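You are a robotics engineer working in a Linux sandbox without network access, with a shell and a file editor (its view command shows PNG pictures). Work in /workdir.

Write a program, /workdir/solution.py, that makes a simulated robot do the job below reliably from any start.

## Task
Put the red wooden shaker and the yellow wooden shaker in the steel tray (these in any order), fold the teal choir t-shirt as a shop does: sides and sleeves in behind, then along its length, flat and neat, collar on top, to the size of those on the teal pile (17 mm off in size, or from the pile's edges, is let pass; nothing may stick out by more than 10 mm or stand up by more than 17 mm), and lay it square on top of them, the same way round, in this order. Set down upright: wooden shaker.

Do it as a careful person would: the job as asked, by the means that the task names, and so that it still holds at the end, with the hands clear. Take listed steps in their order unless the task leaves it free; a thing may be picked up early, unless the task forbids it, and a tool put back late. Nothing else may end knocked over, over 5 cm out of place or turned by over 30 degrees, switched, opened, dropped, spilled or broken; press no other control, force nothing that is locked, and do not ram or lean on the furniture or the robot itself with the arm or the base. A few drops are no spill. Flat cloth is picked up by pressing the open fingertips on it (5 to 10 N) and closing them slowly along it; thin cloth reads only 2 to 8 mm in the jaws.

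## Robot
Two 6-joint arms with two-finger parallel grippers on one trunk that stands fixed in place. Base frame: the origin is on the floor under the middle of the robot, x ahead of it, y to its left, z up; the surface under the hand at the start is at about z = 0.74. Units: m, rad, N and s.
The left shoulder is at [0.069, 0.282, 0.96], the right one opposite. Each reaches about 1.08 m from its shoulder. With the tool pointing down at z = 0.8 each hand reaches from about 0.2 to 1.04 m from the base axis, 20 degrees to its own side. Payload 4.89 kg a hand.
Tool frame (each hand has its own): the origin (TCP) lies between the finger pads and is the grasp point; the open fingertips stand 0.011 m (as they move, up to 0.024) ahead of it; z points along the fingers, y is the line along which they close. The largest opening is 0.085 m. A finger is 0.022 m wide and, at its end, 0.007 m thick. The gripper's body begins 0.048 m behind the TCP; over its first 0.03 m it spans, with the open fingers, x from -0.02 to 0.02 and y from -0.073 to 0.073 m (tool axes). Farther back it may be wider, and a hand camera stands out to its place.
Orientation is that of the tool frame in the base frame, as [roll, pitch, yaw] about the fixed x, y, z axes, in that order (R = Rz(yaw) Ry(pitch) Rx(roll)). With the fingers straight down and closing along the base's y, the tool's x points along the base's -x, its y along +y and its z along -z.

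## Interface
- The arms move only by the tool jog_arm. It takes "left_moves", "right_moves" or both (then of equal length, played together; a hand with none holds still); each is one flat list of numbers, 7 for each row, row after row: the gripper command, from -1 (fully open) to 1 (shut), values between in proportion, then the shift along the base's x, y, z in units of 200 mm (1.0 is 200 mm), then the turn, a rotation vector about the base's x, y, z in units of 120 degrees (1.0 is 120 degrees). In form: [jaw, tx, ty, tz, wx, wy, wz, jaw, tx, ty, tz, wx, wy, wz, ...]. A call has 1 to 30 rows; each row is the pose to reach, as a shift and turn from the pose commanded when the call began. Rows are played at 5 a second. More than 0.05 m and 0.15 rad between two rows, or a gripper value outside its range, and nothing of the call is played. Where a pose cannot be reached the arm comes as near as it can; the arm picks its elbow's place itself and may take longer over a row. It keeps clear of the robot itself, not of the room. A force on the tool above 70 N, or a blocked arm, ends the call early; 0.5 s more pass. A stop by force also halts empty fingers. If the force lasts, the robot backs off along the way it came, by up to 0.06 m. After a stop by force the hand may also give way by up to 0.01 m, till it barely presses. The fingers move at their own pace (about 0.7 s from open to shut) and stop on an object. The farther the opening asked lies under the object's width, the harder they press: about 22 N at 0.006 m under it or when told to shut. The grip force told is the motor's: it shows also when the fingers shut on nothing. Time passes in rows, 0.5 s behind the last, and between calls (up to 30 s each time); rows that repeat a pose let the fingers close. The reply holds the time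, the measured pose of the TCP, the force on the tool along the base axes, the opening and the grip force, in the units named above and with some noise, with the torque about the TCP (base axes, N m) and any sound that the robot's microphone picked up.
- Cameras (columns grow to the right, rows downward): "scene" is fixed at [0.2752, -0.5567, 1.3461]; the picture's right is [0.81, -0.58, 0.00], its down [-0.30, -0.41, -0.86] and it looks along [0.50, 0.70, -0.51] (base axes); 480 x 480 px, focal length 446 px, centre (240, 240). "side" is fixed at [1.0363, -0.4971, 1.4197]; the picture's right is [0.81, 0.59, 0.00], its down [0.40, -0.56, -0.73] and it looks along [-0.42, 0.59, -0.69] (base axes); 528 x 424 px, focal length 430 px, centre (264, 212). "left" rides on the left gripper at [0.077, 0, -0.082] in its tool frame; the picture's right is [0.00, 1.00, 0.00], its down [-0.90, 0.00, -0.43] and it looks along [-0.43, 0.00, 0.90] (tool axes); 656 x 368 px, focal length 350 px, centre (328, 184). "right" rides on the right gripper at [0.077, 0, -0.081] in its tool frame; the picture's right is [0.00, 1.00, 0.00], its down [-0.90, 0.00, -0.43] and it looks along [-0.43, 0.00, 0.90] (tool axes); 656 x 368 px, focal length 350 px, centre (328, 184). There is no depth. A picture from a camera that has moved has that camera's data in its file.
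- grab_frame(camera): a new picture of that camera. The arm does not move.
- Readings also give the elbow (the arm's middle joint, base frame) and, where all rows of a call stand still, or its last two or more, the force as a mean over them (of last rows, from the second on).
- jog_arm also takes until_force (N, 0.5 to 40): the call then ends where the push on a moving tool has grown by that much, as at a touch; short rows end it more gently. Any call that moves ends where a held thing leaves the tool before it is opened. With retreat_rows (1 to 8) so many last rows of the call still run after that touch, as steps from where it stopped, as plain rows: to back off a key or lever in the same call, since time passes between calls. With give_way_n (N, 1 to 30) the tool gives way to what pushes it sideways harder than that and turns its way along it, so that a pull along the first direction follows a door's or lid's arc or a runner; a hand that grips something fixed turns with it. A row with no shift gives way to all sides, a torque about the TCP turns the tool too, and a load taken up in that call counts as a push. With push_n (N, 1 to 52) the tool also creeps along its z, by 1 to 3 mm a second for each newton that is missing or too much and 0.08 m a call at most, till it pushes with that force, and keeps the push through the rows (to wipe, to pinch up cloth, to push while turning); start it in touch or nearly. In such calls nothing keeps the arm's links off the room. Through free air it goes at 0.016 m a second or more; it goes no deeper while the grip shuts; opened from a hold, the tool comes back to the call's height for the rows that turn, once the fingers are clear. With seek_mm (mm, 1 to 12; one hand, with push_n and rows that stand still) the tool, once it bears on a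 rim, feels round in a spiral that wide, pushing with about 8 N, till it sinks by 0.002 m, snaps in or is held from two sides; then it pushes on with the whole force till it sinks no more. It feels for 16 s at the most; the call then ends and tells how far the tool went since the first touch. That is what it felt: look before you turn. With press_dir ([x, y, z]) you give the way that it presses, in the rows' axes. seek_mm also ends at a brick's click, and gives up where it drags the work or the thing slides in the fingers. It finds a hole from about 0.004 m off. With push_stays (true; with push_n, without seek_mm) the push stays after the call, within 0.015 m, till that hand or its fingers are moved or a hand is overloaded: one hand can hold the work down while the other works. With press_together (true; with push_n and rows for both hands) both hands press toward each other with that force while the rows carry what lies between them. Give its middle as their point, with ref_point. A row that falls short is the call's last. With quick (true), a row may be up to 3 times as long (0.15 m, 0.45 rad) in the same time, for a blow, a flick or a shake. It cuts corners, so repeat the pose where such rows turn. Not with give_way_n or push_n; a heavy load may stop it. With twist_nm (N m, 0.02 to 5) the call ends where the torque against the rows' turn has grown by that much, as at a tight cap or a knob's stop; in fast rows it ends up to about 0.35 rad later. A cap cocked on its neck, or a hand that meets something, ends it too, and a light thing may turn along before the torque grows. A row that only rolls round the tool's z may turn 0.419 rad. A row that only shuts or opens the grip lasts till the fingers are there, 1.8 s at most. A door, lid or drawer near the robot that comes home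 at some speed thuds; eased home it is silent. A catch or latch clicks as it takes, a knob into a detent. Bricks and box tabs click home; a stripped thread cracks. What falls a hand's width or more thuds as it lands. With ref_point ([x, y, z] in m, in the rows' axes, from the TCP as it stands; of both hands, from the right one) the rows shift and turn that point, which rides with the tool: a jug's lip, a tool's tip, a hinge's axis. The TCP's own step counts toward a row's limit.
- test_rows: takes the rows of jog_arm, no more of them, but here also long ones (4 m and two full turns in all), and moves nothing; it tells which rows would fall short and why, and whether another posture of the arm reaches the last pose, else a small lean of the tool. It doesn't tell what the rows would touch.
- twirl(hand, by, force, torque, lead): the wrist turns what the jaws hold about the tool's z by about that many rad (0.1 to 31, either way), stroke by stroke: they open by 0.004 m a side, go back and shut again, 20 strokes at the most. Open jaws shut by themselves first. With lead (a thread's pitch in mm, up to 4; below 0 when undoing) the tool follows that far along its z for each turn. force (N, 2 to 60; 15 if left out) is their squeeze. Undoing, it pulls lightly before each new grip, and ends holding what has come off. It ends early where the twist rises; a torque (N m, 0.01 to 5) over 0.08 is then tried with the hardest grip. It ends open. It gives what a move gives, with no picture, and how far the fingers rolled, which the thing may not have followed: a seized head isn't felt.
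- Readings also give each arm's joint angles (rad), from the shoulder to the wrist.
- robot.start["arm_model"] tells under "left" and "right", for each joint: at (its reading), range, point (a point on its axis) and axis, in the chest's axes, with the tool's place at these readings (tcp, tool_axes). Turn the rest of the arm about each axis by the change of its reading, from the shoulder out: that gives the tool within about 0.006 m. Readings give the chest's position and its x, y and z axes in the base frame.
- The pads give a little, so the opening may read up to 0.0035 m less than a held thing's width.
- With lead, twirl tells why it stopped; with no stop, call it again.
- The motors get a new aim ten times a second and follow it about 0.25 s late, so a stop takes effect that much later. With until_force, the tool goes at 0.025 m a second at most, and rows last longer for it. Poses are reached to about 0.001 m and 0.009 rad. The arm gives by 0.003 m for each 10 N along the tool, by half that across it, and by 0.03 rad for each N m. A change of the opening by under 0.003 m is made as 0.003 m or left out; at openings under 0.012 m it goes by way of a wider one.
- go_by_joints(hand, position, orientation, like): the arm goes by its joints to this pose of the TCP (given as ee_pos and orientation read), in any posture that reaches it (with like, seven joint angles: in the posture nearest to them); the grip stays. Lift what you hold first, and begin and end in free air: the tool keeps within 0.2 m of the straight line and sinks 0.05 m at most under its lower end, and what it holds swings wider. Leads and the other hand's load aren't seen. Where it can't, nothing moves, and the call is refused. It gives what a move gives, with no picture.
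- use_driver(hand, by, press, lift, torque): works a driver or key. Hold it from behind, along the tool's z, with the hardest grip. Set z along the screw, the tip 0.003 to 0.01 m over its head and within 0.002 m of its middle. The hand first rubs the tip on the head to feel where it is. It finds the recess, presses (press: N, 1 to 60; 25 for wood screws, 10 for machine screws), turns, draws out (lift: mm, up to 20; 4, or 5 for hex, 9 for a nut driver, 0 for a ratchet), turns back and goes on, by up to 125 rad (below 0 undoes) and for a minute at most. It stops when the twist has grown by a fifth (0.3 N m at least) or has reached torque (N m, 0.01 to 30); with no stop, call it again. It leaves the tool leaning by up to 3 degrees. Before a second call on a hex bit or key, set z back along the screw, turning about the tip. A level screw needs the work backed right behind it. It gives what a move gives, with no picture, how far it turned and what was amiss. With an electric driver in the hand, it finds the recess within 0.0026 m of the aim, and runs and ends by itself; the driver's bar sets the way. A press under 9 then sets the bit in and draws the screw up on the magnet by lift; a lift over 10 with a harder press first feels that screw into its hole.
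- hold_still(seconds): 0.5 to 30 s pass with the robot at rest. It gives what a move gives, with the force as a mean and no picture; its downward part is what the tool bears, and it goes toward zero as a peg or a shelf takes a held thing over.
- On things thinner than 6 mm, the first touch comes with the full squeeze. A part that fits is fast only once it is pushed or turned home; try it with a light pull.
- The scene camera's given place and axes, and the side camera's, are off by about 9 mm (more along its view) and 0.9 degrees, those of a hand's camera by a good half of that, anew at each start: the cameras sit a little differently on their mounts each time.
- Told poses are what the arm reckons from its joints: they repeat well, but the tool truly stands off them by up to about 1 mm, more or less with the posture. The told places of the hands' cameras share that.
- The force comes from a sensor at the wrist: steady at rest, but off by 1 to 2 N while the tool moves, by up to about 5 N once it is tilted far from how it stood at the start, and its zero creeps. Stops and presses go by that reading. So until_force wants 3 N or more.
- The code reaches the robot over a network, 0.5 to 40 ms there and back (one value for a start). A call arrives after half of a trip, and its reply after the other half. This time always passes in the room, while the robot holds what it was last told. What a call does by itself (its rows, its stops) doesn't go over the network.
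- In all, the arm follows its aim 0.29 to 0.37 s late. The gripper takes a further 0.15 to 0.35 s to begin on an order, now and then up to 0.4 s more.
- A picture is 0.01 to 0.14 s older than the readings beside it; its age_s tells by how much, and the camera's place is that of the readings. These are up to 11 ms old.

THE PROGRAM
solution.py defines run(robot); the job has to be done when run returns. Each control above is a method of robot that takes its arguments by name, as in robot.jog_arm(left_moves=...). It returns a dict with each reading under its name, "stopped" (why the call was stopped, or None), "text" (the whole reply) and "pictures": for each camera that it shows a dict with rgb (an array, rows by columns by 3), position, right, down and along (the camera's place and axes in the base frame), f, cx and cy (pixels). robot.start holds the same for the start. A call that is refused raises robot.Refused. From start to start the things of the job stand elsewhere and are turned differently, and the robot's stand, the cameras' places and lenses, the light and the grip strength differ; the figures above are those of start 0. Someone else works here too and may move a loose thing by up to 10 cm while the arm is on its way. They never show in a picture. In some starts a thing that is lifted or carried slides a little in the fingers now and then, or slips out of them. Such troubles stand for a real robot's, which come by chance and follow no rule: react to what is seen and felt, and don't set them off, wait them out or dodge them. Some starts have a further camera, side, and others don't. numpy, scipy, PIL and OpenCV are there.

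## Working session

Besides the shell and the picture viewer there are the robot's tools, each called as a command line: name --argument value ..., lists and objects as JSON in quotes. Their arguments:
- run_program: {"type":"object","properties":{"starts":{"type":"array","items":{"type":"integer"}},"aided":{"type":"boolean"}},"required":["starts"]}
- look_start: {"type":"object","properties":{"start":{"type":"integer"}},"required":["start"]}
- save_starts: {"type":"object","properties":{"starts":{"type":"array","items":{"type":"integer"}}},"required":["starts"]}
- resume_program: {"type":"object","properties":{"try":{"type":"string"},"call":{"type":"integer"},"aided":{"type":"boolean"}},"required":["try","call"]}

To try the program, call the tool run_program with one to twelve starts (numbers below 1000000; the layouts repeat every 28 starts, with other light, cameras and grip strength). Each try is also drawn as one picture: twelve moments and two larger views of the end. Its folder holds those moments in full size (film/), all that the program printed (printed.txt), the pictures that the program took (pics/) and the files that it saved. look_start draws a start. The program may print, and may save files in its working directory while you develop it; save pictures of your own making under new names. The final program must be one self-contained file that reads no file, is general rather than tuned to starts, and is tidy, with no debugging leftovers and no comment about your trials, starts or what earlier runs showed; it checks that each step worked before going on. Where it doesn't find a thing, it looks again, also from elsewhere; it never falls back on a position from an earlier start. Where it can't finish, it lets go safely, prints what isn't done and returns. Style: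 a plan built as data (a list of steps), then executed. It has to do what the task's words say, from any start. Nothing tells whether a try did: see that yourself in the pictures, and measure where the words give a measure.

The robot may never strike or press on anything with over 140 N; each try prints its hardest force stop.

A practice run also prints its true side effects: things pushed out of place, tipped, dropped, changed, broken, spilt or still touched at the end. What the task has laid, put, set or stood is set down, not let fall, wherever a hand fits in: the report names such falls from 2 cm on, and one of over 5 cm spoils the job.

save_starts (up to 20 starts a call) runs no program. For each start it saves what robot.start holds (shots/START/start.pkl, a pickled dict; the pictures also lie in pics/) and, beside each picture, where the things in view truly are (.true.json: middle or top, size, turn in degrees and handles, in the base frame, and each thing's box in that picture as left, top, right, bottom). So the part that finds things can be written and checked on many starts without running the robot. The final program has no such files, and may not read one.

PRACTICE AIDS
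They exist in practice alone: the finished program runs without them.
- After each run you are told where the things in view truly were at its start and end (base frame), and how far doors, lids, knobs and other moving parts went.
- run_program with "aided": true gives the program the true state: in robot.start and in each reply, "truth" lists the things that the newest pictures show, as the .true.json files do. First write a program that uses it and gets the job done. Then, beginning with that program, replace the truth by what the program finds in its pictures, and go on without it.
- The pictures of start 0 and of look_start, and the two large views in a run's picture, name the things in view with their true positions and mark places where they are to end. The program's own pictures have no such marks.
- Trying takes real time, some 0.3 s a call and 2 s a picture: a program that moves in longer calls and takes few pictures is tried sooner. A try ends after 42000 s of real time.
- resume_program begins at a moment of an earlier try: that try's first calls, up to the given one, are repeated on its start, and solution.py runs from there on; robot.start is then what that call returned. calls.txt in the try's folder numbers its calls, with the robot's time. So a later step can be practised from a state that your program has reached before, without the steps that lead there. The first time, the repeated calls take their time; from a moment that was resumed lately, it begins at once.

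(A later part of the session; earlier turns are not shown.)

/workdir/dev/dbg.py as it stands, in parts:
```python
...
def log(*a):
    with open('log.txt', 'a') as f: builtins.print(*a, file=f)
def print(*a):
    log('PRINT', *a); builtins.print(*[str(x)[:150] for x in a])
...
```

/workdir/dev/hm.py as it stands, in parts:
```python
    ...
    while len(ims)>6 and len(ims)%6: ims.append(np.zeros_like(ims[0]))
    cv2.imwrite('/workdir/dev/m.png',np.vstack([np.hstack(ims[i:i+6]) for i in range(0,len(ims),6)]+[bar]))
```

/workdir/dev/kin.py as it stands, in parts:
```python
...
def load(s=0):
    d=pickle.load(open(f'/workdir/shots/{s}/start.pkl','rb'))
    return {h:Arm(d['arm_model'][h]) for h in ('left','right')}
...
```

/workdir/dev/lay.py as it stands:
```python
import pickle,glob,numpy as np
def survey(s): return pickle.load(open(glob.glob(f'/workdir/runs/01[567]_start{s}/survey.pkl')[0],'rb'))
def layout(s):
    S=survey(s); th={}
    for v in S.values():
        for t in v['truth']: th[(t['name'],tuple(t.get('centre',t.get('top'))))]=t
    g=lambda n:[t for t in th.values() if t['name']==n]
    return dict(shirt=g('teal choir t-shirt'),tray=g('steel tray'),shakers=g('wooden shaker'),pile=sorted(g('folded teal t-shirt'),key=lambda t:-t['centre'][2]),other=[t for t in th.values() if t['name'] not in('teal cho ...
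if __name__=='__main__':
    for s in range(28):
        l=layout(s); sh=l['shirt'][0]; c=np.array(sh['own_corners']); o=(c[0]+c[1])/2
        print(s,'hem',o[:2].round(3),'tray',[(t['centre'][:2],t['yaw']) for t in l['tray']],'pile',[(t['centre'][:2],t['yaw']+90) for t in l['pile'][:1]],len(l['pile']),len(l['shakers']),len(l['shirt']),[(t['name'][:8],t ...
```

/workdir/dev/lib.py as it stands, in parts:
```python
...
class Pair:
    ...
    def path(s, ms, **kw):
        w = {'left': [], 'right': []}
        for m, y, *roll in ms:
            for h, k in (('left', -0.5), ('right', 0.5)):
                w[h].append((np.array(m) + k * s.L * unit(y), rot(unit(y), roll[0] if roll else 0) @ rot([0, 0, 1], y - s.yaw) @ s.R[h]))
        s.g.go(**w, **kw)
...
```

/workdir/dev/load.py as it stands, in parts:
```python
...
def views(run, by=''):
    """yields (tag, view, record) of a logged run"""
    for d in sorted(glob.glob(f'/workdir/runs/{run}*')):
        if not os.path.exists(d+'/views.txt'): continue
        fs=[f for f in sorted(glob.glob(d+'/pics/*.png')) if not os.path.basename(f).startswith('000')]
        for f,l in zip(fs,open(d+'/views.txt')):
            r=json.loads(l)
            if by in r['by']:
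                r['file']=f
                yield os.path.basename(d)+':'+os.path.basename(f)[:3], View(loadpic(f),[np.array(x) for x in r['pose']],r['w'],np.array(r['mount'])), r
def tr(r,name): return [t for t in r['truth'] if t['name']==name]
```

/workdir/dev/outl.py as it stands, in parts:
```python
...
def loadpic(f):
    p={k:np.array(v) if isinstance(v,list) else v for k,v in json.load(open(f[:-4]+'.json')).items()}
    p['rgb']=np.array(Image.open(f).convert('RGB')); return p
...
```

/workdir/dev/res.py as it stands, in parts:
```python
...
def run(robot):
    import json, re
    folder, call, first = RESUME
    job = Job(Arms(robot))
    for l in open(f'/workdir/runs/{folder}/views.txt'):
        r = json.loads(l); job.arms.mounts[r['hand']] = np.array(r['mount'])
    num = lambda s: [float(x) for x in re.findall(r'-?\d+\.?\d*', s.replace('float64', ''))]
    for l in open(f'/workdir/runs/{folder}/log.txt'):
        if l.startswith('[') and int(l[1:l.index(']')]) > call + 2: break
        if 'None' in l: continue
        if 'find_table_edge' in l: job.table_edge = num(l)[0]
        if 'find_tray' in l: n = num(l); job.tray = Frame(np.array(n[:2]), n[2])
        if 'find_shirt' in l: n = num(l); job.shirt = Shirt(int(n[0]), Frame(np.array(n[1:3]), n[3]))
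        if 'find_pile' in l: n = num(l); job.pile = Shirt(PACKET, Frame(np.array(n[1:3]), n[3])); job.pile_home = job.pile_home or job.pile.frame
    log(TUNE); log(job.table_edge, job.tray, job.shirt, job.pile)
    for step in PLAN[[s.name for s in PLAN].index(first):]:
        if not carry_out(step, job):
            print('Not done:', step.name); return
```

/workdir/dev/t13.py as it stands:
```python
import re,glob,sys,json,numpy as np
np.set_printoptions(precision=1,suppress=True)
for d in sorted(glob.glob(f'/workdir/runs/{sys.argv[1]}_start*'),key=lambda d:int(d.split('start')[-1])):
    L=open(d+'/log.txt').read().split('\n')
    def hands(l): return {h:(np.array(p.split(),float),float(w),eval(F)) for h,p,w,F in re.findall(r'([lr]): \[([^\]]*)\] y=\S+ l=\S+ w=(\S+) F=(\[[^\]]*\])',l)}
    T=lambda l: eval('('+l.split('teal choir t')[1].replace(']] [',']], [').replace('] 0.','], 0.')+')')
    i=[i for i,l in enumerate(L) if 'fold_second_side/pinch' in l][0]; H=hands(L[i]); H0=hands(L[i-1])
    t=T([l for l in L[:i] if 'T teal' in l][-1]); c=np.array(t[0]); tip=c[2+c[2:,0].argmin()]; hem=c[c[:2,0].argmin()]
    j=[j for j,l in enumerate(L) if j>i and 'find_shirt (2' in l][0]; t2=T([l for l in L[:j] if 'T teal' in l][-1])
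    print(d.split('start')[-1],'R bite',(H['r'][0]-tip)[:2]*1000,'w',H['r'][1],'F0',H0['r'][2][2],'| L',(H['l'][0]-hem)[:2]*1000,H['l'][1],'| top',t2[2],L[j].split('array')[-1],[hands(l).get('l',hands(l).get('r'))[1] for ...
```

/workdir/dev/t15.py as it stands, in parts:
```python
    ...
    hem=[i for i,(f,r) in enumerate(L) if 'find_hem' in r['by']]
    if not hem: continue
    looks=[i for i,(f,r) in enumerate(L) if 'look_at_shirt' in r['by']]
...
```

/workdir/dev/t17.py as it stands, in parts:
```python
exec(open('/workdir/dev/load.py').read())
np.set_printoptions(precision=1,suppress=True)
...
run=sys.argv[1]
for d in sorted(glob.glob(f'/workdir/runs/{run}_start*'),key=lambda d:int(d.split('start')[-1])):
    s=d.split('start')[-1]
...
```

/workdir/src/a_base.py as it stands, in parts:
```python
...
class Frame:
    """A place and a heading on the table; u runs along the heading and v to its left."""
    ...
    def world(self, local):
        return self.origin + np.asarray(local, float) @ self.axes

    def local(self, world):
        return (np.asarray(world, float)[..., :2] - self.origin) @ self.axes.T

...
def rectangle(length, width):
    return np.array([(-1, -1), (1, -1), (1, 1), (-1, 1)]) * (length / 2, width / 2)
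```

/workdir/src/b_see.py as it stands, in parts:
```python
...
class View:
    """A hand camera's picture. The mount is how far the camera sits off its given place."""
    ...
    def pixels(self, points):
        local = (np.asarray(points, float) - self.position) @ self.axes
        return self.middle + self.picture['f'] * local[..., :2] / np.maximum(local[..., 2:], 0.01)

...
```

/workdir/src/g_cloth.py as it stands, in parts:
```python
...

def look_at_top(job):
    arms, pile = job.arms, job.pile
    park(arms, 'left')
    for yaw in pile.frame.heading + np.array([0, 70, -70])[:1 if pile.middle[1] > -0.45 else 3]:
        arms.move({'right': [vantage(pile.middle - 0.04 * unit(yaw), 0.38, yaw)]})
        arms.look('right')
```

run_program --starts '[34,35,36,38,40,42,45,48,50,53,54,55]' --aided true

```text
start 34: the program ran to its end; ended at 311 s after 151 calls; force stops 0; side effects: none; picture: runs/028_start34/film.png
truly, at the start (base frame, m): wooden shaker middle [0.727, 0.045, 0.77], turned -112.0 degrees; choir tray top [0.865, 0.194, 0.744], turned -76.0 degrees; wooden shaker middle [0.701, 0.197, 0.77], turned -55.0 degrees; teal choir t-shirt middle [0.862, -0.162, 0.742], its own corners (two of the hem, then the upper outer ends) [[0.625, -0.004, 0.742], [0.637, -0.337, 0.742], [0.986, -0.41, 0.743], [0.968, 0.094, 0.743]], the middle of its top edge [1.065, -0.155, 0.742], 100% lying open; steel tray middle [0.865, 0.194, 0.755], turned -76.0 degrees
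truly, at the end (base frame, m): wooden shaker middle [0.845, 0.163, 0.774], turned -67.0 degrees; choir tray top [0.865, 0.194, 0.744], turned -76.0 degrees; wooden shaker middle [0.882, 0.225, 0.774], turned -23.0 degrees; teal choir t-shirt middle [0.898, -0.602, 0.793], its own corners (two of the hem, then the upper outer ends) [[0.966, -0.566, 0.79], [0.971, -0.619, 0.788], [0.931, -0.536, 0.8], [0.926, -0.554, 0.79]], the middle of its top edge [1.014, -0.57, 0.783], 30% lying open; folded teal t-shirt middle [0.908, -0.605, 0.771], turned -79.0 degrees; folded teal t-shirt middle [0.912, -0.605, 0.75], turned -78.0 degrees; steel tray middle [0.865, 0.194, 0.755], turned -76.0 degrees
put the shakers in the tray: the yellow shaker is not where it was
The job is done.

start 35: the program ran to its end; ended at 281 s after 141 calls; force stops 0; side effects: none; picture: runs/028_start35/film.png
truly, at the start (base frame, m): wooden shaker middle [0.7, 0.102, 0.77], turned -71.0 degrees; choir tray top [0.861, 0.131, 0.744], turned -83.0 degrees; wooden shaker middle [0.697, 0.204, 0.77], turned -92.0 degrees; teal choir t-shirt middle [0.858, -0.208, 0.742], its own corners (two of the hem, then the upper outer ends) [[0.622, -0.049, 0.742], [0.631, -0.381, 0.742], [0.98, -0.457, 0.743], [0.965, 0.047, 0.743]], the middle of its top edge [1.061, -0.202, 0.742], 100% lying open
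truly, at the end (base frame, m): wooden shaker middle [0.887, 0.109, 0.774], turned -37.0 degrees; choir tray top [0.861, 0.131, 0.744], turned -83.0 degrees; wooden shaker middle [0.831, 0.152, 0.774], turned -66.0 degrees; teal choir t-shirt middle [0.869, -0.644, 0.792], its own corners (two of the hem, then the upper outer ends) [[0.949, -0.637, 0.791], [0.928, -0.695, 0.788], [0.924, -0.623, 0.805], [0.952, -0.572, 0.786]], the middle of its top edge [0.976, -0.691, 0.783], 30% lying open; folded teal t-shirt middle [0.877, -0.654, 0.771], turned -109.0 degrees; folded teal t-shirt middle [0.872, -0.654, 0.75], turned -111.0 degrees
The job is done.

start 36: the program ran to its end; ended at 281 s after 141 calls; force stops 0; side effects: none; picture: runs/028_start36/film.png
truly, at the start (base frame, m): wooden shaker middle [0.691, 0.031, 0.77], turned -102.0 degrees; choir tray top [0.856, 0.115, 0.744], turned -111.0 degrees; wooden shaker middle [0.708, 0.236, 0.77], turned -60.0 degrees; teal choir t-shirt middle [0.878, -0.203, 0.742], its own corners (two of the hem, then the upper outer ends) [[0.648, -0.034, 0.742], [0.645, -0.367, 0.742], [0.99, -0.457, 0.743], [0.995, 0.048, 0.743]], the middle of its top edge [1.081, -0.206, 0.742], 100% lying open; steel tray middle [0.856, 0.115, 0.755], turned -111.0 degrees
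truly, at the end (base frame, m): wooden shaker middle [0.87, 0.083, 0.774], turned -95.0 degrees; choir tray top [0.856, 0.115, 0.744], turned -111.0 degrees; wooden shaker middle [0.839, 0.148, 0.774], turned -65.0 degrees; teal choir t-shirt middle [0.826, -0.624, 0.792], its own corners (two of the hem, then the upper outer ends) [[0.911, -0.641, 0.79], [0.883, -0.68, 0.788], [0.892, -0.596, 0.796], [0.845, -0.688, 0.792]], the middle of its top edge [0.927, -0.677, 0.784], 28% lying open; folded teal t-shirt middle [0.836, -0.633, 0.771], turned -118.0 degrees; folded teal t-shirt middle [0.83, -0.63, 0.75], turned -120.0 degrees
The job is done.

start 38: the program ran to its end; ended at 287 s after 145 calls; force stops 0; side effects: none; picture: runs/028_start38/film.png
truly, at the start (base frame, m): wooden shaker middle [0.809, -0.069, 0.77], turned -83.0 degrees; choir tray top [0.877, 0.063, 0.744], turned -97.0 degrees; wooden shaker middle [0.661, 0.166, 0.77], turned -97.0 degrees; teal choir t-shirt middle [0.862, -0.261, 0.742], its own corners (two of the hem, then the upper outer ends) [[0.628, -0.098, 0.742], [0.633, -0.431, 0.742], [0.981, -0.512, 0.743], [0.972, -0.007, 0.743]], the middle of its top edge [1.065, -0.258, 0.742], 100% lying open
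truly, at the end (base frame, m): wooden shaker middle [0.896, 0.034, 0.774], turned -55.0 degrees; choir tray top [0.877, 0.063, 0.744], turned -97.0 degrees; wooden shaker middle [0.853, 0.089, 0.774], turned -83.0 degrees; teal choir t-shirt middle [0.844, -0.713, 0.793], its own corners (two of the hem, then the upper outer ends) [[0.901, -0.638, 0.791], [0.911, -0.705, 0.787], [0.879, -0.654, 0.806], [0.868, -0.63, 0.791]], the middle of its top edge [0.954, -0.671, 0.783], 30% lying open; folded teal t-shirt middle [0.857, -0.714, 0.771], turned -68.0 degrees; folded teal t-shirt middle [0.858, -0.72, 0.75], turned -69.0 degrees
The job is done.

start 40: the program ran to its end; ended at 301 s after 151 calls; force stops 0; side effects: none; picture: runs/028_start40/film.png
truly, at the start (base frame, m): wooden shaker middle [0.643, 0.035, 0.77], turned -109.0 degrees; choir tray top [0.886, 0.217, 0.744], turned -65.0 degrees; wooden shaker middle [0.744, 0.194, 0.77], turned -94.0 degrees; teal choir t-shirt middle [0.873, -0.171, 0.742], its own corners (two of the hem, then the upper outer ends) [[0.637, -0.012, 0.742], [0.647, -0.344, 0.742], [0.995, -0.42, 0.743], [0.98, 0.084, 0.743]], the middle of its top edge [1.076, -0.165, 0.742], 100% lying open; steel tray middle [0.886, 0.217, 0.755], turned -65.0 degrees
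truly, at the end (base frame, m): wooden shaker middle [0.871, 0.183, 0.774], turned -50.0 degrees; choir tray top [0.886, 0.217, 0.744], turned -65.0 degrees; wooden shaker middle [0.895, 0.25, 0.774], turned -59.0 degrees; teal choir t-shirt middle [0.911, -0.599, 0.793], its own corners (two of the hem, then the upper outer ends) [[1.004, -0.579, 0.792], [0.978, -0.642, 0.787], [0.962, -0.568, 0.799], [0.915, -0.568, 0.786]], the middle of its top edge [1.022, -0.624, 0.783], 29% lying open; folded teal t-shirt middle [0.923, -0.607, 0.771], turned -105.0 degrees; folded teal t-shirt middle [0.92, -0.612, 0.75], turned -106.0 degrees; steel tray middle [0.886, 0.217, 0.755], turned -65.0 degrees
put the shakers in the tray: the yellow shaker is not where it was
The job is done.

start 42: the program ran to its end; ended at 297 s after 141 calls; force stops 0; side effects: none; picture: runs/028_start42/film.png
truly, at the start (base frame, m): wooden shaker middle [0.729, 0.029, 0.77], turned -92.0 degrees; choir tray top [0.916, 0.179, 0.744], turned -64.0 degrees; wooden shaker middle [0.653, 0.165, 0.77], turned -116.0 degrees; teal choir t-shirt middle [0.883, -0.214, 0.742], its own corners (two of the hem, then the upper outer ends) [[0.65, -0.05, 0.742], [0.653, -0.383, 0.742], [1.0, -0.465, 0.743], [0.995, 0.039, 0.743]], the middle of its top edge [1.086, -0.212, 0.742], 100% lying open; steel tray middle [0.916, 0.179, 0.755], turned -64.0 degrees
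truly, at the end (base frame, m): wooden shaker middle [0.948, 0.167, 0.774], turned -36.0 degrees; choir tray top [0.916, 0.179, 0.744], turned -64.0 degrees; wooden shaker middle [0.881, 0.189, 0.774], turned -68.0 degrees; teal choir t-shirt middle [0.903, -0.597, 0.793], its own corners (two of the hem, then the upper outer ends) [[0.982, -0.585, 0.791], [0.969, -0.649, 0.789], [0.947, -0.566, 0.803], [0.943, -0.502, 0.791]], the middle of its top edge [1.021, -0.622, 0.783], 29% lying open; folded teal t-shirt middle [0.912, -0.605, 0.771], turned -102.0 degrees; folded teal t-shirt middle [0.908, -0.611, 0.75], turned -103.0 degrees
The job is done.

start 45: the program ran to its end; ended at 308 s after 155 calls; force stops 0; side effects: none; picture: runs/028_start45/film.png
truly, at the start (base frame, m): wooden shaker middle [0.719, 0.034, 0.77], turned -89.0 degrees; choir tray top [0.93, 0.159, 0.744], turned -69.0 degrees; wooden shaker middle [0.668, 0.154, 0.77], turned -87.0 degrees; teal choir t-shirt middle [0.841, -0.215, 0.742], its own corners (two of the hem, then the upper outer ends) [[0.604, -0.057, 0.742], [0.615, -0.389, 0.742], [0.964, -0.463, 0.743], [0.947, 0.041, 0.743]], the middle of its top edge [1.044, -0.208, 0.742], 100% lying open; steel tray middle [0.93, 0.159, 0.755], turned -69.0 degrees
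truly, at the end (base frame, m): wooden shaker middle [0.963, 0.147, 0.774], turned -37.0 degrees; choir tray top [0.93, 0.159, 0.744], turned -69.0 degrees; wooden shaker middle [0.894, 0.175, 0.774], turned -36.0 degrees; teal choir t-shirt middle [0.818, -0.62, 0.792], its own corners (two of the hem, then the upper outer ends) [[0.901, -0.583, 0.791], [0.892, -0.647, 0.788], [0.869, -0.57, 0.796], [0.856, -0.623, 0.786]], the middle of its top edge [0.933, -0.625, 0.783], 30% lying open; folded teal t-shirt middle [0.829, -0.622, 0.771], turned -89.0 degrees; folded teal t-shirt middle [0.829, -0.622, 0.75], turned -89.0 degrees
put the shakers in the tray: stopped in row 9 (left hand): the held thing left the tool; the commanded pose is now the measured one
The job is done.

start 48: the program ran to its end; ended at 284 s after 140 calls; force stops 0; side effects: none; picture: runs/028_start48/film.png
truly, at the start (base frame, m): wooden shaker middle [0.683, 0.073, 0.77], turned -89.0 degrees; choir tray top [0.904, 0.152, 0.744], turned -84.0 degrees; wooden shaker middle [0.753, 0.17, 0.77], turned -122.0 degrees; teal choir t-shirt middle [0.89, -0.168, 0.742], its own corners (two of the hem, then the upper outer ends) [[0.668, 0.011, 0.742], [0.65, -0.321, 0.742], [0.991, -0.426, 0.743], [1.018, 0.078, 0.743]], the middle of its top edge [1.093, -0.179, 0.742], 100% lying open; steel tray middle [0.904, 0.152, 0.755], turned -84.0 degrees
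truly, at the end (base frame, m): wooden shaker middle [0.88, 0.124, 0.774], turned -55.0 degrees; choir tray top [0.904, 0.152, 0.744], turned -84.0 degrees; wooden shaker middle [0.926, 0.179, 0.774], turned -98.0 degrees; teal choir t-shirt middle [0.78, -0.595, 0.793], its own corners (two of the hem, then the upper outer ends) [[0.846, -0.55, 0.79], [0.854, -0.608, 0.791], [0.824, -0.541, 0.796], [0.834, -0.57, 0.788]], the middle of its top edge [0.898, -0.591, 0.783], 30% lying open; folded teal t-shirt middle [0.788, -0.601, 0.771], turned -87.0 degrees; folded teal t-shirt middle [0.796, -0.601, 0.75], turned -88.0 degrees
The job is done.

start 50: the program ran to its end; ended at 274 s after 141 calls; force stops 0; side effects: none; picture: runs/028_start50/film.png
truly, at the start (base frame, m): wooden shaker middle [0.783, 0.078, 0.77], turned -54.0 degrees; choir tray top [0.86, 0.249, 0.744], turned -121.0 degrees; wooden shaker middle [0.703, 0.154, 0.77], turned -72.0 degrees; teal choir t-shirt middle [0.856, -0.165, 0.742], its own corners (two of the hem, then the upper outer ends) [[0.635, 0.016, 0.742], [0.615, -0.317, 0.742], [0.955, -0.424, 0.743], [0.986, 0.08, 0.743]], the middle of its top edge [1.059, -0.177, 0.742], 100% lying open; steel tray middle [0.86, 0.249, 0.755], turned -121.0 degrees; folded teal t-shirt middle [0.79, -0.616, 0.771], turned -109.0 degrees; folded teal t-shirt middle [0.788, -0.61, 0.75], turned -112.0 degrees
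truly, at the end (base frame, m): wooden shaker middle [0.867, 0.213, 0.774], turned -58.0 degrees; choir tray top [0.86, 0.249, 0.744], turned -121.0 degrees; wooden shaker middle [0.849, 0.282, 0.774], turned -78.0 degrees; teal choir t-shirt middle [0.779, -0.597, 0.793], its own corners (two of the hem, then the upper outer ends) [[0.853, -0.598, 0.792], [0.834, -0.645, 0.788], [0.847, -0.568, 0.804], [0.793, -0.534, 0.791]], the middle of its top edge [0.897, -0.63, 0.779], 29% lying open; folded teal t-shirt middle [0.781, -0.605, 0.771], turned -109.0 degrees; folded teal t-shirt middle [0.78, -0.606, 0.75], turned -111.0 degrees; steel tray middle [0.86, 0.249, 0.755], turned -121.0 degrees
The job is done.

start 53: the program ran to its end; ended at 278 s after 143 calls; force stops 0; side effects: none; picture: runs/028_start53/film.png
truly, at the start (base frame, m): wooden shaker middle [0.785, 0.01, 0.77], turned -120.0 degrees; choir tray top [0.942, 0.171, 0.744], turned -125.0 degrees; wooden shaker middle [0.695, 0.069, 0.77], turned -125.0 degrees; teal choir t-shirt middle [0.897, -0.223, 0.742], its own corners (two of the hem, then the upper outer ends) [[0.67, -0.05, 0.742], [0.661, -0.383, 0.742], [1.005, -0.477, 0.743], [1.018, 0.027, 0.743]], the middle of its top edge [1.1, -0.228, 0.742], 100% lying open
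truly, at the end (base frame, m): wooden shaker middle [0.97, 0.179, 0.774], turned -125.0 degrees; choir tray top [0.942, 0.171, 0.744], turned -125.0 degrees; wooden shaker middle [0.904, 0.166, 0.774], turned -132.0 degrees; teal choir t-shirt middle [0.773, -0.614, 0.792], its own corners (two of the hem, then the upper outer ends) [[0.854, -0.604, 0.79], [0.836, -0.655, 0.791], [0.833, -0.578, 0.795], [0.815, -0.663, 0.791]], the middle of its top edge [0.874, -0.64, 0.769], 27% lying open; folded teal t-shirt middle [0.755, -0.612, 0.771], turned -103.0 degrees; folded teal t-shirt middle [0.778, -0.625, 0.75], turned -104.0 degrees
The job is done.

start 54: the program ran to its end; ended at 117 s after 81 calls; force stops 0; side effects: choir tray is still touched; choir red is still touched; picture: runs/028_start54/film.png
truly, at the start (base frame, m): wooden shaker middle [0.73, 0.009, 0.77], turned 102.0 degrees; choir tray top [0.942, 0.155, 0.744], turned -120.0 degrees; wooden shaker middle [0.675, 0.118, 0.77], turned -98.0 degrees; teal choir t-shirt middle [0.839, -0.222, 0.742], its own corners (two of the hem, then the upper outer ends) [[0.608, -0.055, 0.742], [0.607, -0.388, 0.742], [0.953, -0.475, 0.743], [0.954, 0.03, 0.743]], the middle of its top edge [1.042, -0.222, 0.742], 100% lying open; steel tray middle [0.942, 0.155, 0.755], turned -120.0 degrees
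truly, at the end (base frame, m): wooden shaker middle [1.104, 0.222, 0.813], turned 105.0 degrees; wooden shaker middle [0.675, 0.118, 0.77], turned -98.0 degrees; teal choir t-shirt middle [0.839, -0.222, 0.742], its own corners (two of the hem, then the upper outer ends) [[0.608, -0.055, 0.742], [0.607, -0.388, 0.742], [0.953, -0.475, 0.743], [0.954, 0.03, 0.743]], the middle of its top edge [1.042, -0.222, 0.742], 100% lying open; steel tray middle [1.186, 0.286, 0.816], turned -118.0 degrees; folded teal t-shirt middle [0.842, -0.672, 0.771], turned -72.0 degrees; folded teal t-shirt middle [0.84, -0.665, 0.75], turned -75.0 degrees
put the shakers in the tray: stopped in row 8 (left hand): the held thing left the tool; the commanded pose is now the measured one
put the shakers in the tray: something is in the way of the grip on the red shaker
put the shakers in the tray: the left hand cannot reach [1.11 0.22 0.75]
While letting go: the left hand cannot reach [1.11 0.22 0.8 ]
put the shakers in the tray: the tray or a shaker was not found
While letting go: the left hand cannot reach [1.11 0.22 0.8 ]
put the shakers in the tray: the tray or a shaker was not found
While letting go: the left hand cannot reach [1.11 0.22 0.8 ]
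put the shakers in the tray: the tray or a shaker was not found
While letting go: the left hand cannot reach [1.11 0.22 0.8 ]
put the shakers in the tray: the tray or a shaker was not found
While letting go: the left hand cannot reach [1.11 0.22 0.8 ]
put the shakers in the tray: the tray or a shaker was not found
While letting go: the left hand cannot reach [1.11 0.22 0.8 ]
put the shakers in the tray: the tray or a shaker was not found
While letting go: the left hand cannot reach [1.11 0.22 0.8 ]
put the shakers in the tray: the tray or a shaker was not found
While letting go: the left hand cannot reach [1.11 0.22 0.8 ]
Not done: put the shakers in the tray; fold the first side in; fold the second side in; turn the strip; fold it along its length; make room for the pile; fetch

start 55: the program ran to its end; ended at 315 s after 168 calls; force stops 0; side effects: none; picture: runs/028_start55/film.png
truly, at the start (base frame, m): wooden shaker middle [0.661, -0.055, 0.77], turned -77.0 degrees; choir tray top [0.885, 0.08, 0.744], turned -124.0 degrees; wooden shaker middle [0.731, -0.03, 0.77], turned -61.0 degrees; teal choir t-shirt middle [0.841, -0.316, 0.742], its own corners (two of the hem, then the upper outer ends) [[0.602, -0.161, 0.742], [0.618, -0.493, 0.742], [0.967, -0.563, 0.743], [0.944, -0.059, 0.743]], the middle of its top edge [1.044, -0.307, 0.742], 100% lying open; steel tray middle [0.885, 0.08, 0.755], turned -124.0 degrees
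truly, at the end (base frame, m): wooden shaker middle [0.847, 0.071, 0.774], turned -74.0 degrees; choir tray top [0.885, 0.08, 0.744], turned -124.0 degrees; wooden shaker middle [0.917, 0.085, 0.774], turned -91.0 degrees; teal choir t-shirt middle [0.848, -0.735, 0.793], its own corners (two of the hem, then the upper outer ends) [[0.918, -0.669, 0.792], [0.92, -0.72, 0.788], [0.881, -0.667, 0.798], [0.894, -0.685, 0.79]], the middle of its top edge [0.952, -0.692, 0.783], 28% lying open; folded teal t-shirt middle [0.858, -0.735, 0.771], turned -68.0 degrees; folded teal t-shirt middle [0.86, -0.743, 0.75], turned -67.0 degrees
The job is done.
```

```bash
cd /workdir
cat > dev/fin.py <<'E'
# final stacks: fin.py RUN [view 0..2|dock] [cols] [starts]
exec(open('/workdir/dev/load.py').read())
run=sys.argv[1]; which=sys.argv[2] if len(sys.argv)>2 else '0'; cols=int(sys.argv[3]) if len(sys.argv)>3 else 4; N=1600//cols; ims=[]
only=sys.argv[4].split(',') if len(sys.argv)>4 else None
for d in sorted(glob.glob(f'/workdir/runs/{run}_start*'),key=lambda d:int(d.split('start')[-1])):
    s=d.split('start')[-1]
    if only and s not in only: continue
    fs=[f for f in sorted(glob.glob(d+'/pics/*.png')) if not os.path.basename(f).startswith('000')]
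    R=list(map(json.loads,open(d+'/views.txt'))); L=list(zip(fs[-len(R):],R))
    tops=[i for i,(f,r) in enumerate(L) if 'look_at_top' in r['by']]
    if len(tops)<3: continue
    f,r=L[tops[0] if which=='dock' else tops[-3+int(which)]]; p=loadpic(f); v=View(p,[np.array(x) for x in r['pose']],r['w'],np.array(r['mount']))
    t=tr(r,'teal choir t-shirt')[0]; P=sorted(tr(r,'folded teal t-shirt'),key=lambda t:-t['centre'][2]); F=Frame(np.array(P[0]['centre'][:2]),P[0]['yaw']+90)
    z=.797; h=.15; res=2*h/N; V,U=np.meshgrid(h-res*np.arange(N),h-res*np.arange(N)); W=F.world(np.stack([U,V],-1))
    im=cv2.remap(p['rgb'],v.pixels(np.dstack([W,np.full((N,N),z)])).astype('f4'),None,cv2.INTER_CUBIC)[...,::-1].copy()
    im=cv2.convertScaleAbs(im,alpha=125/np.median(im[...,1][im[...,1]>0]))
    cv2.polylines(im,[((h-rectangle(0.229,0.189)[:,::-1])/res).astype(np.int32)],True,(255,255,255),1)
    C=F.local(t['corners'])
    for c in C: cv2.circle(im,tuple(((h-c[::-1])/res).astype(int)),2,(0,0,255),-1)
    cv2.putText(im,f"{s} top {1000*(t['top_z']-.782):.0f}",(4,14),0,0.5,(0,255,255))
    ims.append(im)
    print(s,'top %.0f'%(1000*(t['top_z']-.782)),'u %.0f %.0f'%(1000*(C[:,0].min()+.1145),1000*(C[:,0].max()-.1145)),'v %.0f %.0f'%(1000*(C[:,1].min()+.0945),1000*(C[:,1].max()-.0945)),'neck',(1000*F.local(t['neck'])).round(),'lower',(1000*F.local(P[1]['centre'])).round() if len(P)>1 else '')
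while len(ims)%cols: ims.append(np.zeros_like(ims[0]))
cv2.imwrite('/workdir/dev/m.png',np.vstack([np.hstack(ims[i:i+cols]) for i in range(0,len(ims),cols)]))
E
python3 dev/fin.py 028
```

```text
34 top 32 u 1 -7 v 2 17 neck [111.  14.] lower [ 4. -1.]
35 top 34 u -4 -20 v 1 6 neck [106.  -3.] lower [-5. -2.]
36 top 29 u 2 -16 v 8 3 neck [101.   4.] lower [-7. -0.]
38 top 31 u 1 -11 v 2 3 neck [106.   4.] lower [-1. -6.]
40 top 29 u 6 -19 v 4 8 neck [100.   9.] lower [-2. -6.]
42 top 33 u 3 -11 v 6 1 neck [110.   6.] lower [-3. -7.]
45 top 29 u -0 -16 v -5 7 neck [104.  -5.] lower [0. 0.]
48 top 30 u 7 -9 v 2 9 neck [110.   4.] lower [ 8. -0.]
50 top 30 u 8 -2 v 10 2 neck [118.  14.] lower [-1. -1.]
53 top 30 u 31 12 v 3 1 neck [122.  -1.] lower [25. -7.]
55 top 35 u 3 -12 v 6 -0 neck [103.   5.] lower [-1. -8.]
```

View /workdir/dev/m.png

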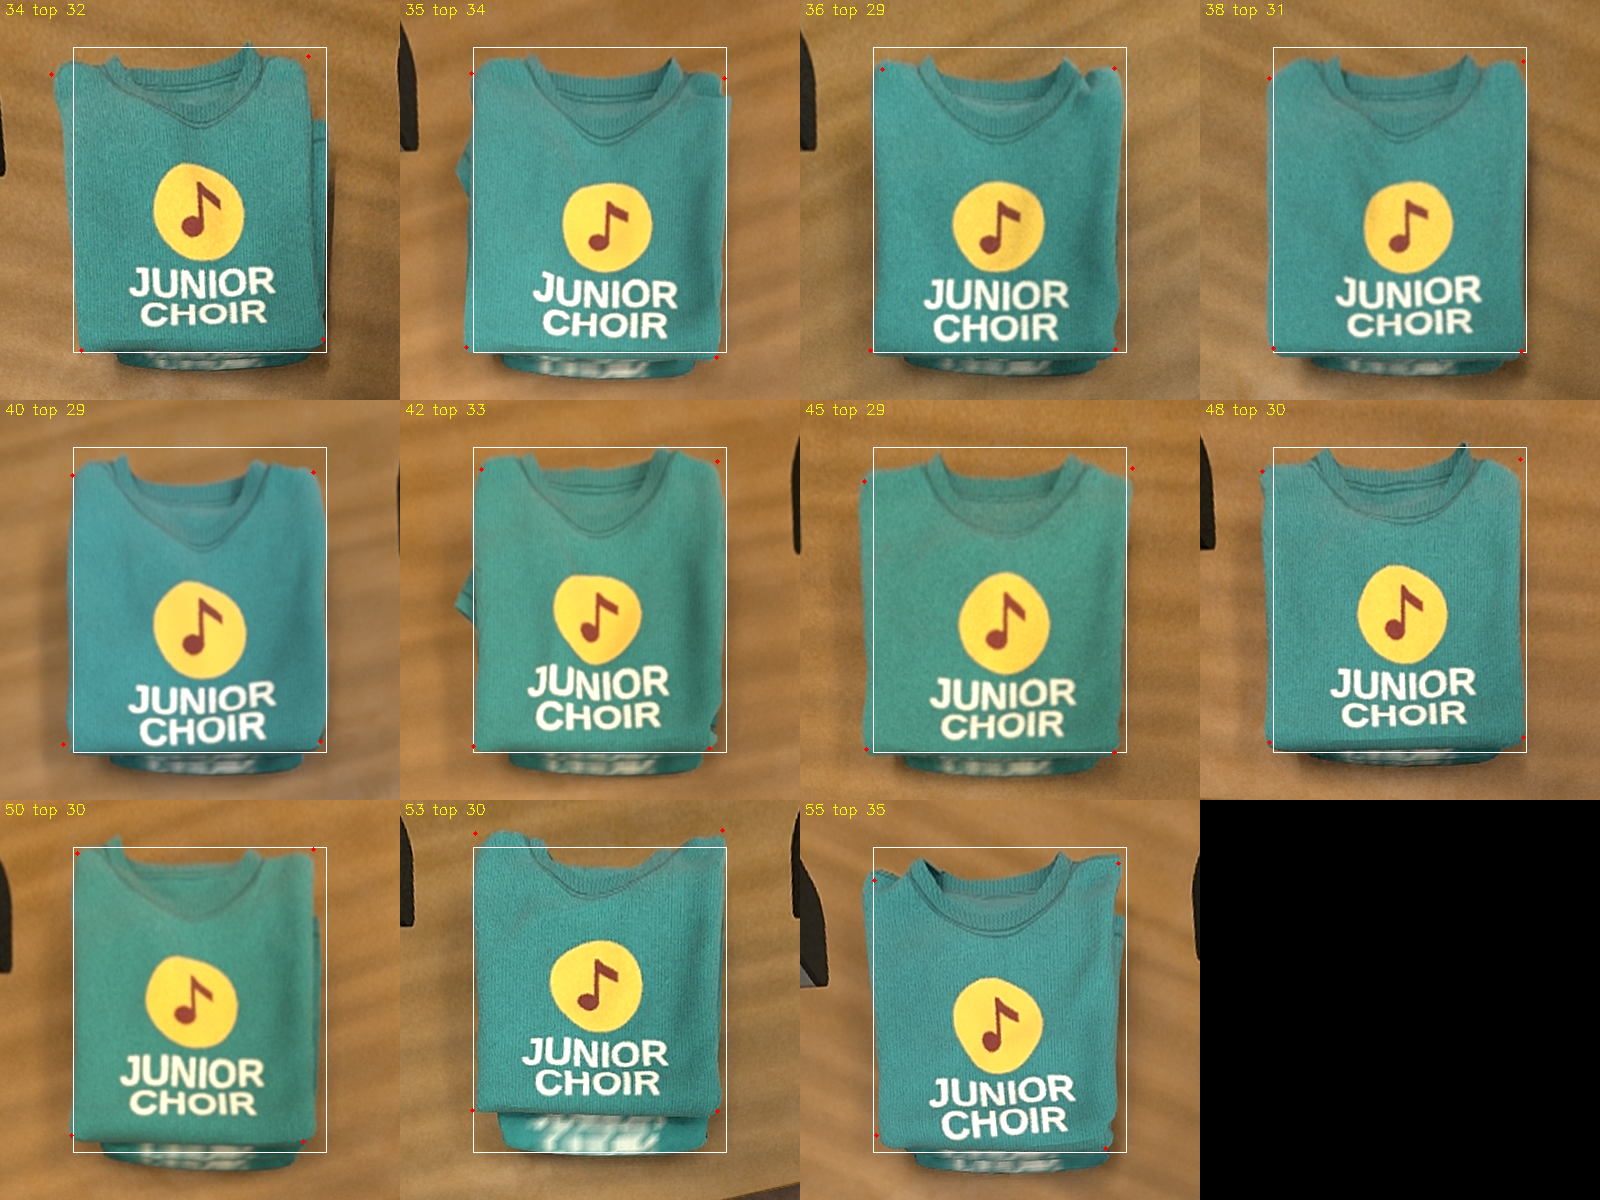

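```bash
cd /workdir && python3 dev/t13.py 028 2>&1 | cut -c1-130; grep -c "pinch t=" runs/028*/log.txt | tr '\n' ' '; sed -i "s/    if not hem: continue/    if not hem: continue/" dev/t15.py; python3 dev/t15.py 028 strip 4 34,35,36,38,40,42,45,48,50,53,55 open2 arc3
```

```text
34 R bite [14. 10.] w 0.0046 F0 5.3 | L [ 16. -18.] 0.0077 | top 0.765 ([0.442, 0.184])) [0.0038, 0.0032] sweep2': 0.03, '
35 R bite [12. 10.] w 0.0048 F0 1.3 | L [ 17. -18.] 0.0032 | top 0.767 ([0.44 , 0.189])) [0.004, 0.0036] sweep2': 0.03, '
36 R bite [19. 13.] w 0.0033 F0 2.9 | L [ 18. -18.] 0.0075 | top 0.767 ([0.441, 0.181])) [0.0036, 0.0036] sweep2': 0.03, '
38 R bite [12. 10.] w 0.0019 F0 6.4 | L [ 15. -19.] 0.0049 | top 0.778 ([0.435, 0.189])) [0.003, 0.0042] sweep2': 0.03, '
40 R bite [12.  8.] w 0.0073 F0 5.7 | L [ 16. -20.] 0.008 | top 0.768 ([0.439, 0.193])) [0.0032, 0.004] sweep2': 0.03, '
42 R bite [18. 10.] w 0.0027 F0 2.7 | L [ 15. -21.] 0.0032 | top 0.764 ([0.437, 0.181])) [0.0032, 0.0056] sweep2': 0.03, '
45 R bite [14. 11.] w 0.0022 F0 6.8 | L [ 17. -18.] 0.0083 | top 0.777 ([0.44 , 0.191])) [0.004, 0.0086] sweep2': 0.03, '
48 R bite [10. 11.] w 0.003 F0 5.4 | L [ 16. -18.] 0.0081 | top 0.77 ([0.44 , 0.191])) [0.0078, 0.0041] sweep2': 0.03, '
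50 R bite [20. 13.] w 0.003 F0 8.6 | L [ 18. -19.] 0.003 | top 0.765 ([0.442, 0.183])) [0.0034, 0.0034] sweep2': 0.03, '
53 R bite [16. 10.] w 0.0028 F0 11.0 | L [ 19. -20.] 0.0031 | top 0.763 ([0.439, 0.183])) [0.0036, 0.0039] sweep2': 0.03, '
Traceback (most recent call last):
  File "/workdir/dev/t13.py", line 7, in <module>
    i=[i for i,l in enumerate(L) if 'fold_second_side/pinch' in l][0]; H=hands(L[i]); H0=hands(L[i-1])
      ~~~~~~~~~~~~~~~~~~~~~~~~~~~~~~~~~~~~~~~~~~~~~~~~~~~~~~~~~~~~^^^
IndexError: list index out of range
runs/028_start34/log.txt:5 runs/028_start35/log.txt:5 runs/028_start36/log.txt:5 runs/028_start38/log.txt:5 runs/028_start40/log.txt:5 runs/028_start42/log.txt:5 runs/028_start45/log.txt:5 runs/028_start48/log.txt:5 runs/028_start50/log.txt:5 runs/028_start53/log.txt:5 runs/028_start54/log.txt:0 runs/028_start55/log.txt:7 
```

View /workdir/dev/m.png

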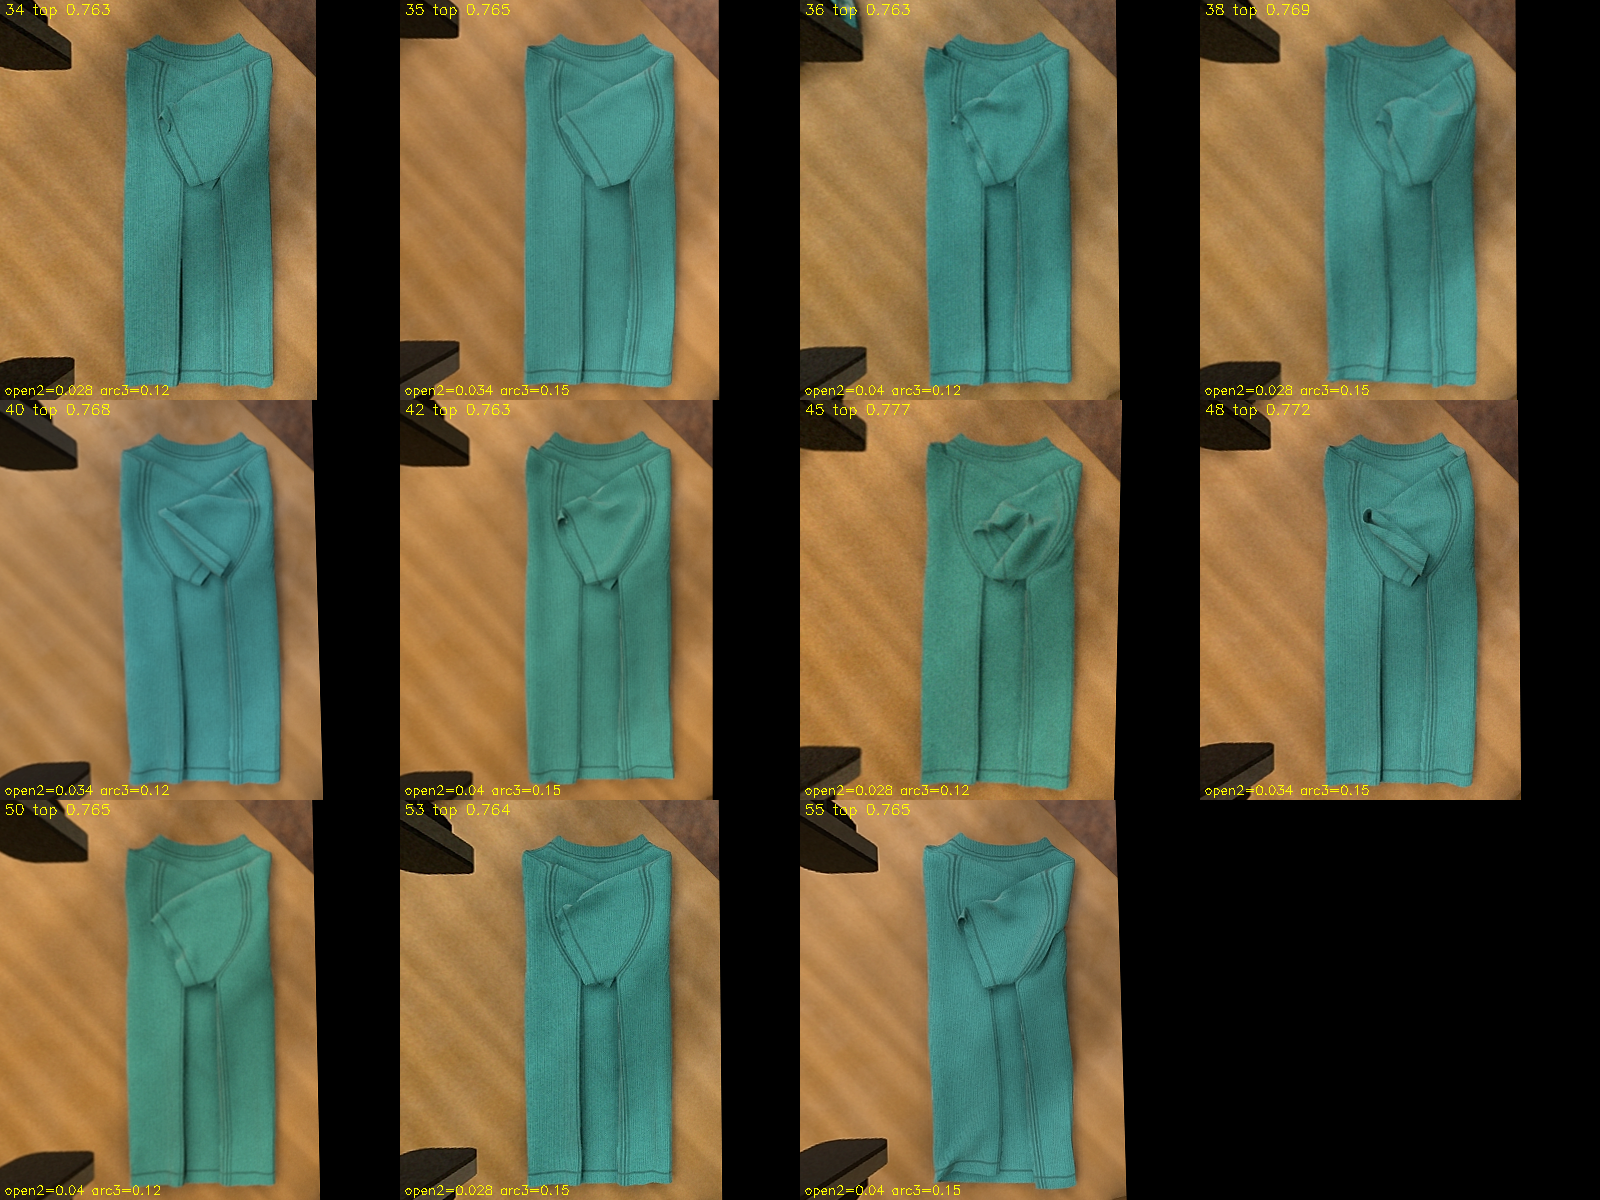

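```bash
cd /workdir && cat > dev/t18.py <<'E'
# sleeve tips and hem corners in the packet, right after the length fold
exec(open('/workdir/dev/load.py').read())
import re
for run in sys.argv[1:]:
  for d in sorted(glob.glob(f'/workdir/runs/{run}_start*'),key=lambda d:int(d.split('start')[-1])):
    s=d.split('start')[-1]; L=open(d+'/log.txt').read().split('\n'); T=eval(L[0]) if L[0].startswith('{') else {}
    ks=[i for i,l in enumerate(L) if 'find_shirt (3' in l]
    if not ks: continue
    i=ks[0]; n=[float(x) for x in re.findall(r'-?\d+\.?\d*',L[i].replace('float64',''))]; F=Frame(np.array(n[1:3]),n[3])
    t=eval('('+[l for l in L[:i] if 'T teal' in l][-1].split('teal choir t')[1].replace(']] [',']], [').replace('] 0.','], 0.')+')')
    c=(1000*F.local(t[0])).round().astype(int)
    print(run,s,'arc',T.get('arc3'),'hem',c[0],c[1],'sleeves',c[2],c[3],'z',[round(1000*(p[2]-.74)) for p in t[0][2:]],'neck',(1000*F.local(t[1])).round(),'top',round(1000*(t[2]-.74)),'size',n[5:7],'hd',n[3],[l.split('hem')[1] for l in L if l.startswith('      hem')])
E
python3 dev/t18.py 025 028 | sort -k4,4; python3 dev/t15.py 028 packet 4 34,35,36,38,40,42,45,48,50,53,55 open2 arc3
```

```text
025 0 arc 0.07 hem [200  26] [194 -37] sleeves [122  65] [121 -15] z [18, 5] neck [191.   7.] top 50 size [0.217, 0.2] hd 44.7 []
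025 19 arc 0.07 hem [196  29] [195 -22] sleeves [138  57] [140 -44] z [17, 9] neck [206.  -4.] top 37 size [0.222, 0.184] hd 51.2 []
025 3 arc 0.07 hem [204  39] [194 -16] sleeves [132  64] [100  -5] z [17, 5] neck [178. -10.] top 53 size [0.206, 0.181] hd 43.1 []
025 8 arc 0.07 hem [194  29] [190 -24] sleeves [138  56] [104  -9] z [15, 5] neck [163.  -3.] top 55 size [0.202, 0.192] hd 44.4 []
025 1 arc 0.11 hem [178  22] [180 -25] sleeves [145  59] [142 -30] z [17, 7] neck [213.  -2.] top 31 size [0.229, 0.193] hd 44.9 []
025 24 arc 0.11 hem [180  23] [177 -22] sleeves [144  55] [135  26] z [19, 10] neck [212.   3.] top 35 size [0.225, 0.191] hd 45.8 []
025 4 arc 0.11 hem [189  39] [183 -28] sleeves [152  55] [144   5] z [14, 4] neck [212.  -8.] top 32 size [0.227, 0.195] hd 47.0 []
025 9 arc 0.11 hem [186  33] [174  -9] sleeves [160  59] [106  46] z [20, 9] neck [212.   1.] top 39 size [0.228, 0.18] hd 47.2 []
028 34 arc 0.12 hem [179  25] [171 -28] sleeves [153  67] [142  48] z [21, 9] neck [230.  15.] top 37 size [0.241, 0.189] hd 51.7 []
028 36 arc 0.12 hem [178  28] [176 -17] sleeves [147  59] [147 -44] z [16, 9] neck [213.   5.] top 32 size [0.228, 0.184] hd 50.6 []
028 40 arc 0.12 hem [183  42] [173 -19] sleeves [138  47] [92 33] z [20, 5] neck [212.   6.] top 37 size [0.227, 0.201] hd 47.7 []
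028 45 arc 0.12 hem [179  31] [174 -23] sleeves [154  51] [133  -3] z [15, 5] neck [213.  -9.] top 33 size [0.237, 0.195] hd 46.8 []
028 50 arc 0.12 hem [174  26] [169 -19] sleeves [153  56] [98 68] z [24, 10] neck [226.  25.] top 40 size [0.24, 0.182] hd 44.8 []
025 13 arc 0.15 hem [178  42] [174 -27] sleeves [149  48] [121  61] z [25, 9] neck [218.   0.] top 37 size [0.23, 0.197] hd 46.8 []
025 2 arc 0.15 hem [171  24] [173 -22] sleeves [134  54] [160  91] z [26, 11] neck [216.  -3.] top 42 size [0.233, 0.192] hd 45.0 []
025 27 arc 0.15 hem [182  41] [166 -17] sleeves [160  61] [139  80] z [18, 9] neck [226.  14.] top 34 size [0.24, 0.182] hd 47.2 []
025 5 arc 0.15 hem [166  57] [166 -29] sleeves [147  48] [145 -13] z [22, 13] neck [221.  -8.] top 37 size [0.227, 0.198] hd 47.9 []
028 35 arc 0.15 hem [173  38] [173 -16] sleeves [139  48] [156  98] z [25, 3] neck [219.   8.] top 39 size [0.231, 0.195] hd 43.2 []
028 38 arc 0.15 hem [181  51] [165 -12] sleeves [158  50] [155  68] z [28, 9] neck [223.   7.] top 37 size [0.239, 0.198] hd 45.7 []
028 42 arc 0.15 hem [172  34] [173 -27] sleeves [139  52] [120 107] z [22, 10] neck [220.   6.] top 41 size [0.24, 0.192] hd 47.7 []
028 48 arc 0.15 hem [170  38] [173 -15] sleeves [152  52] [153  20] z [16, 6] neck [218.  -3.] top 35 size [0.236, 0.198] hd 47.0 []
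028 53 arc 0.15 hem [180  29] [174 -19] sleeves [155  54] [157 -35] z [15, 10] neck [224.   1.] top 36 size [0.233, 0.184] hd 44.2 []
028 55 arc 0.15 hem [185  39] [169  -9] sleeves [164  54] [163  32] z [16, 8] neck [218.   0.] top 34 size [0.229, 0.184] hd 45.7 []
```

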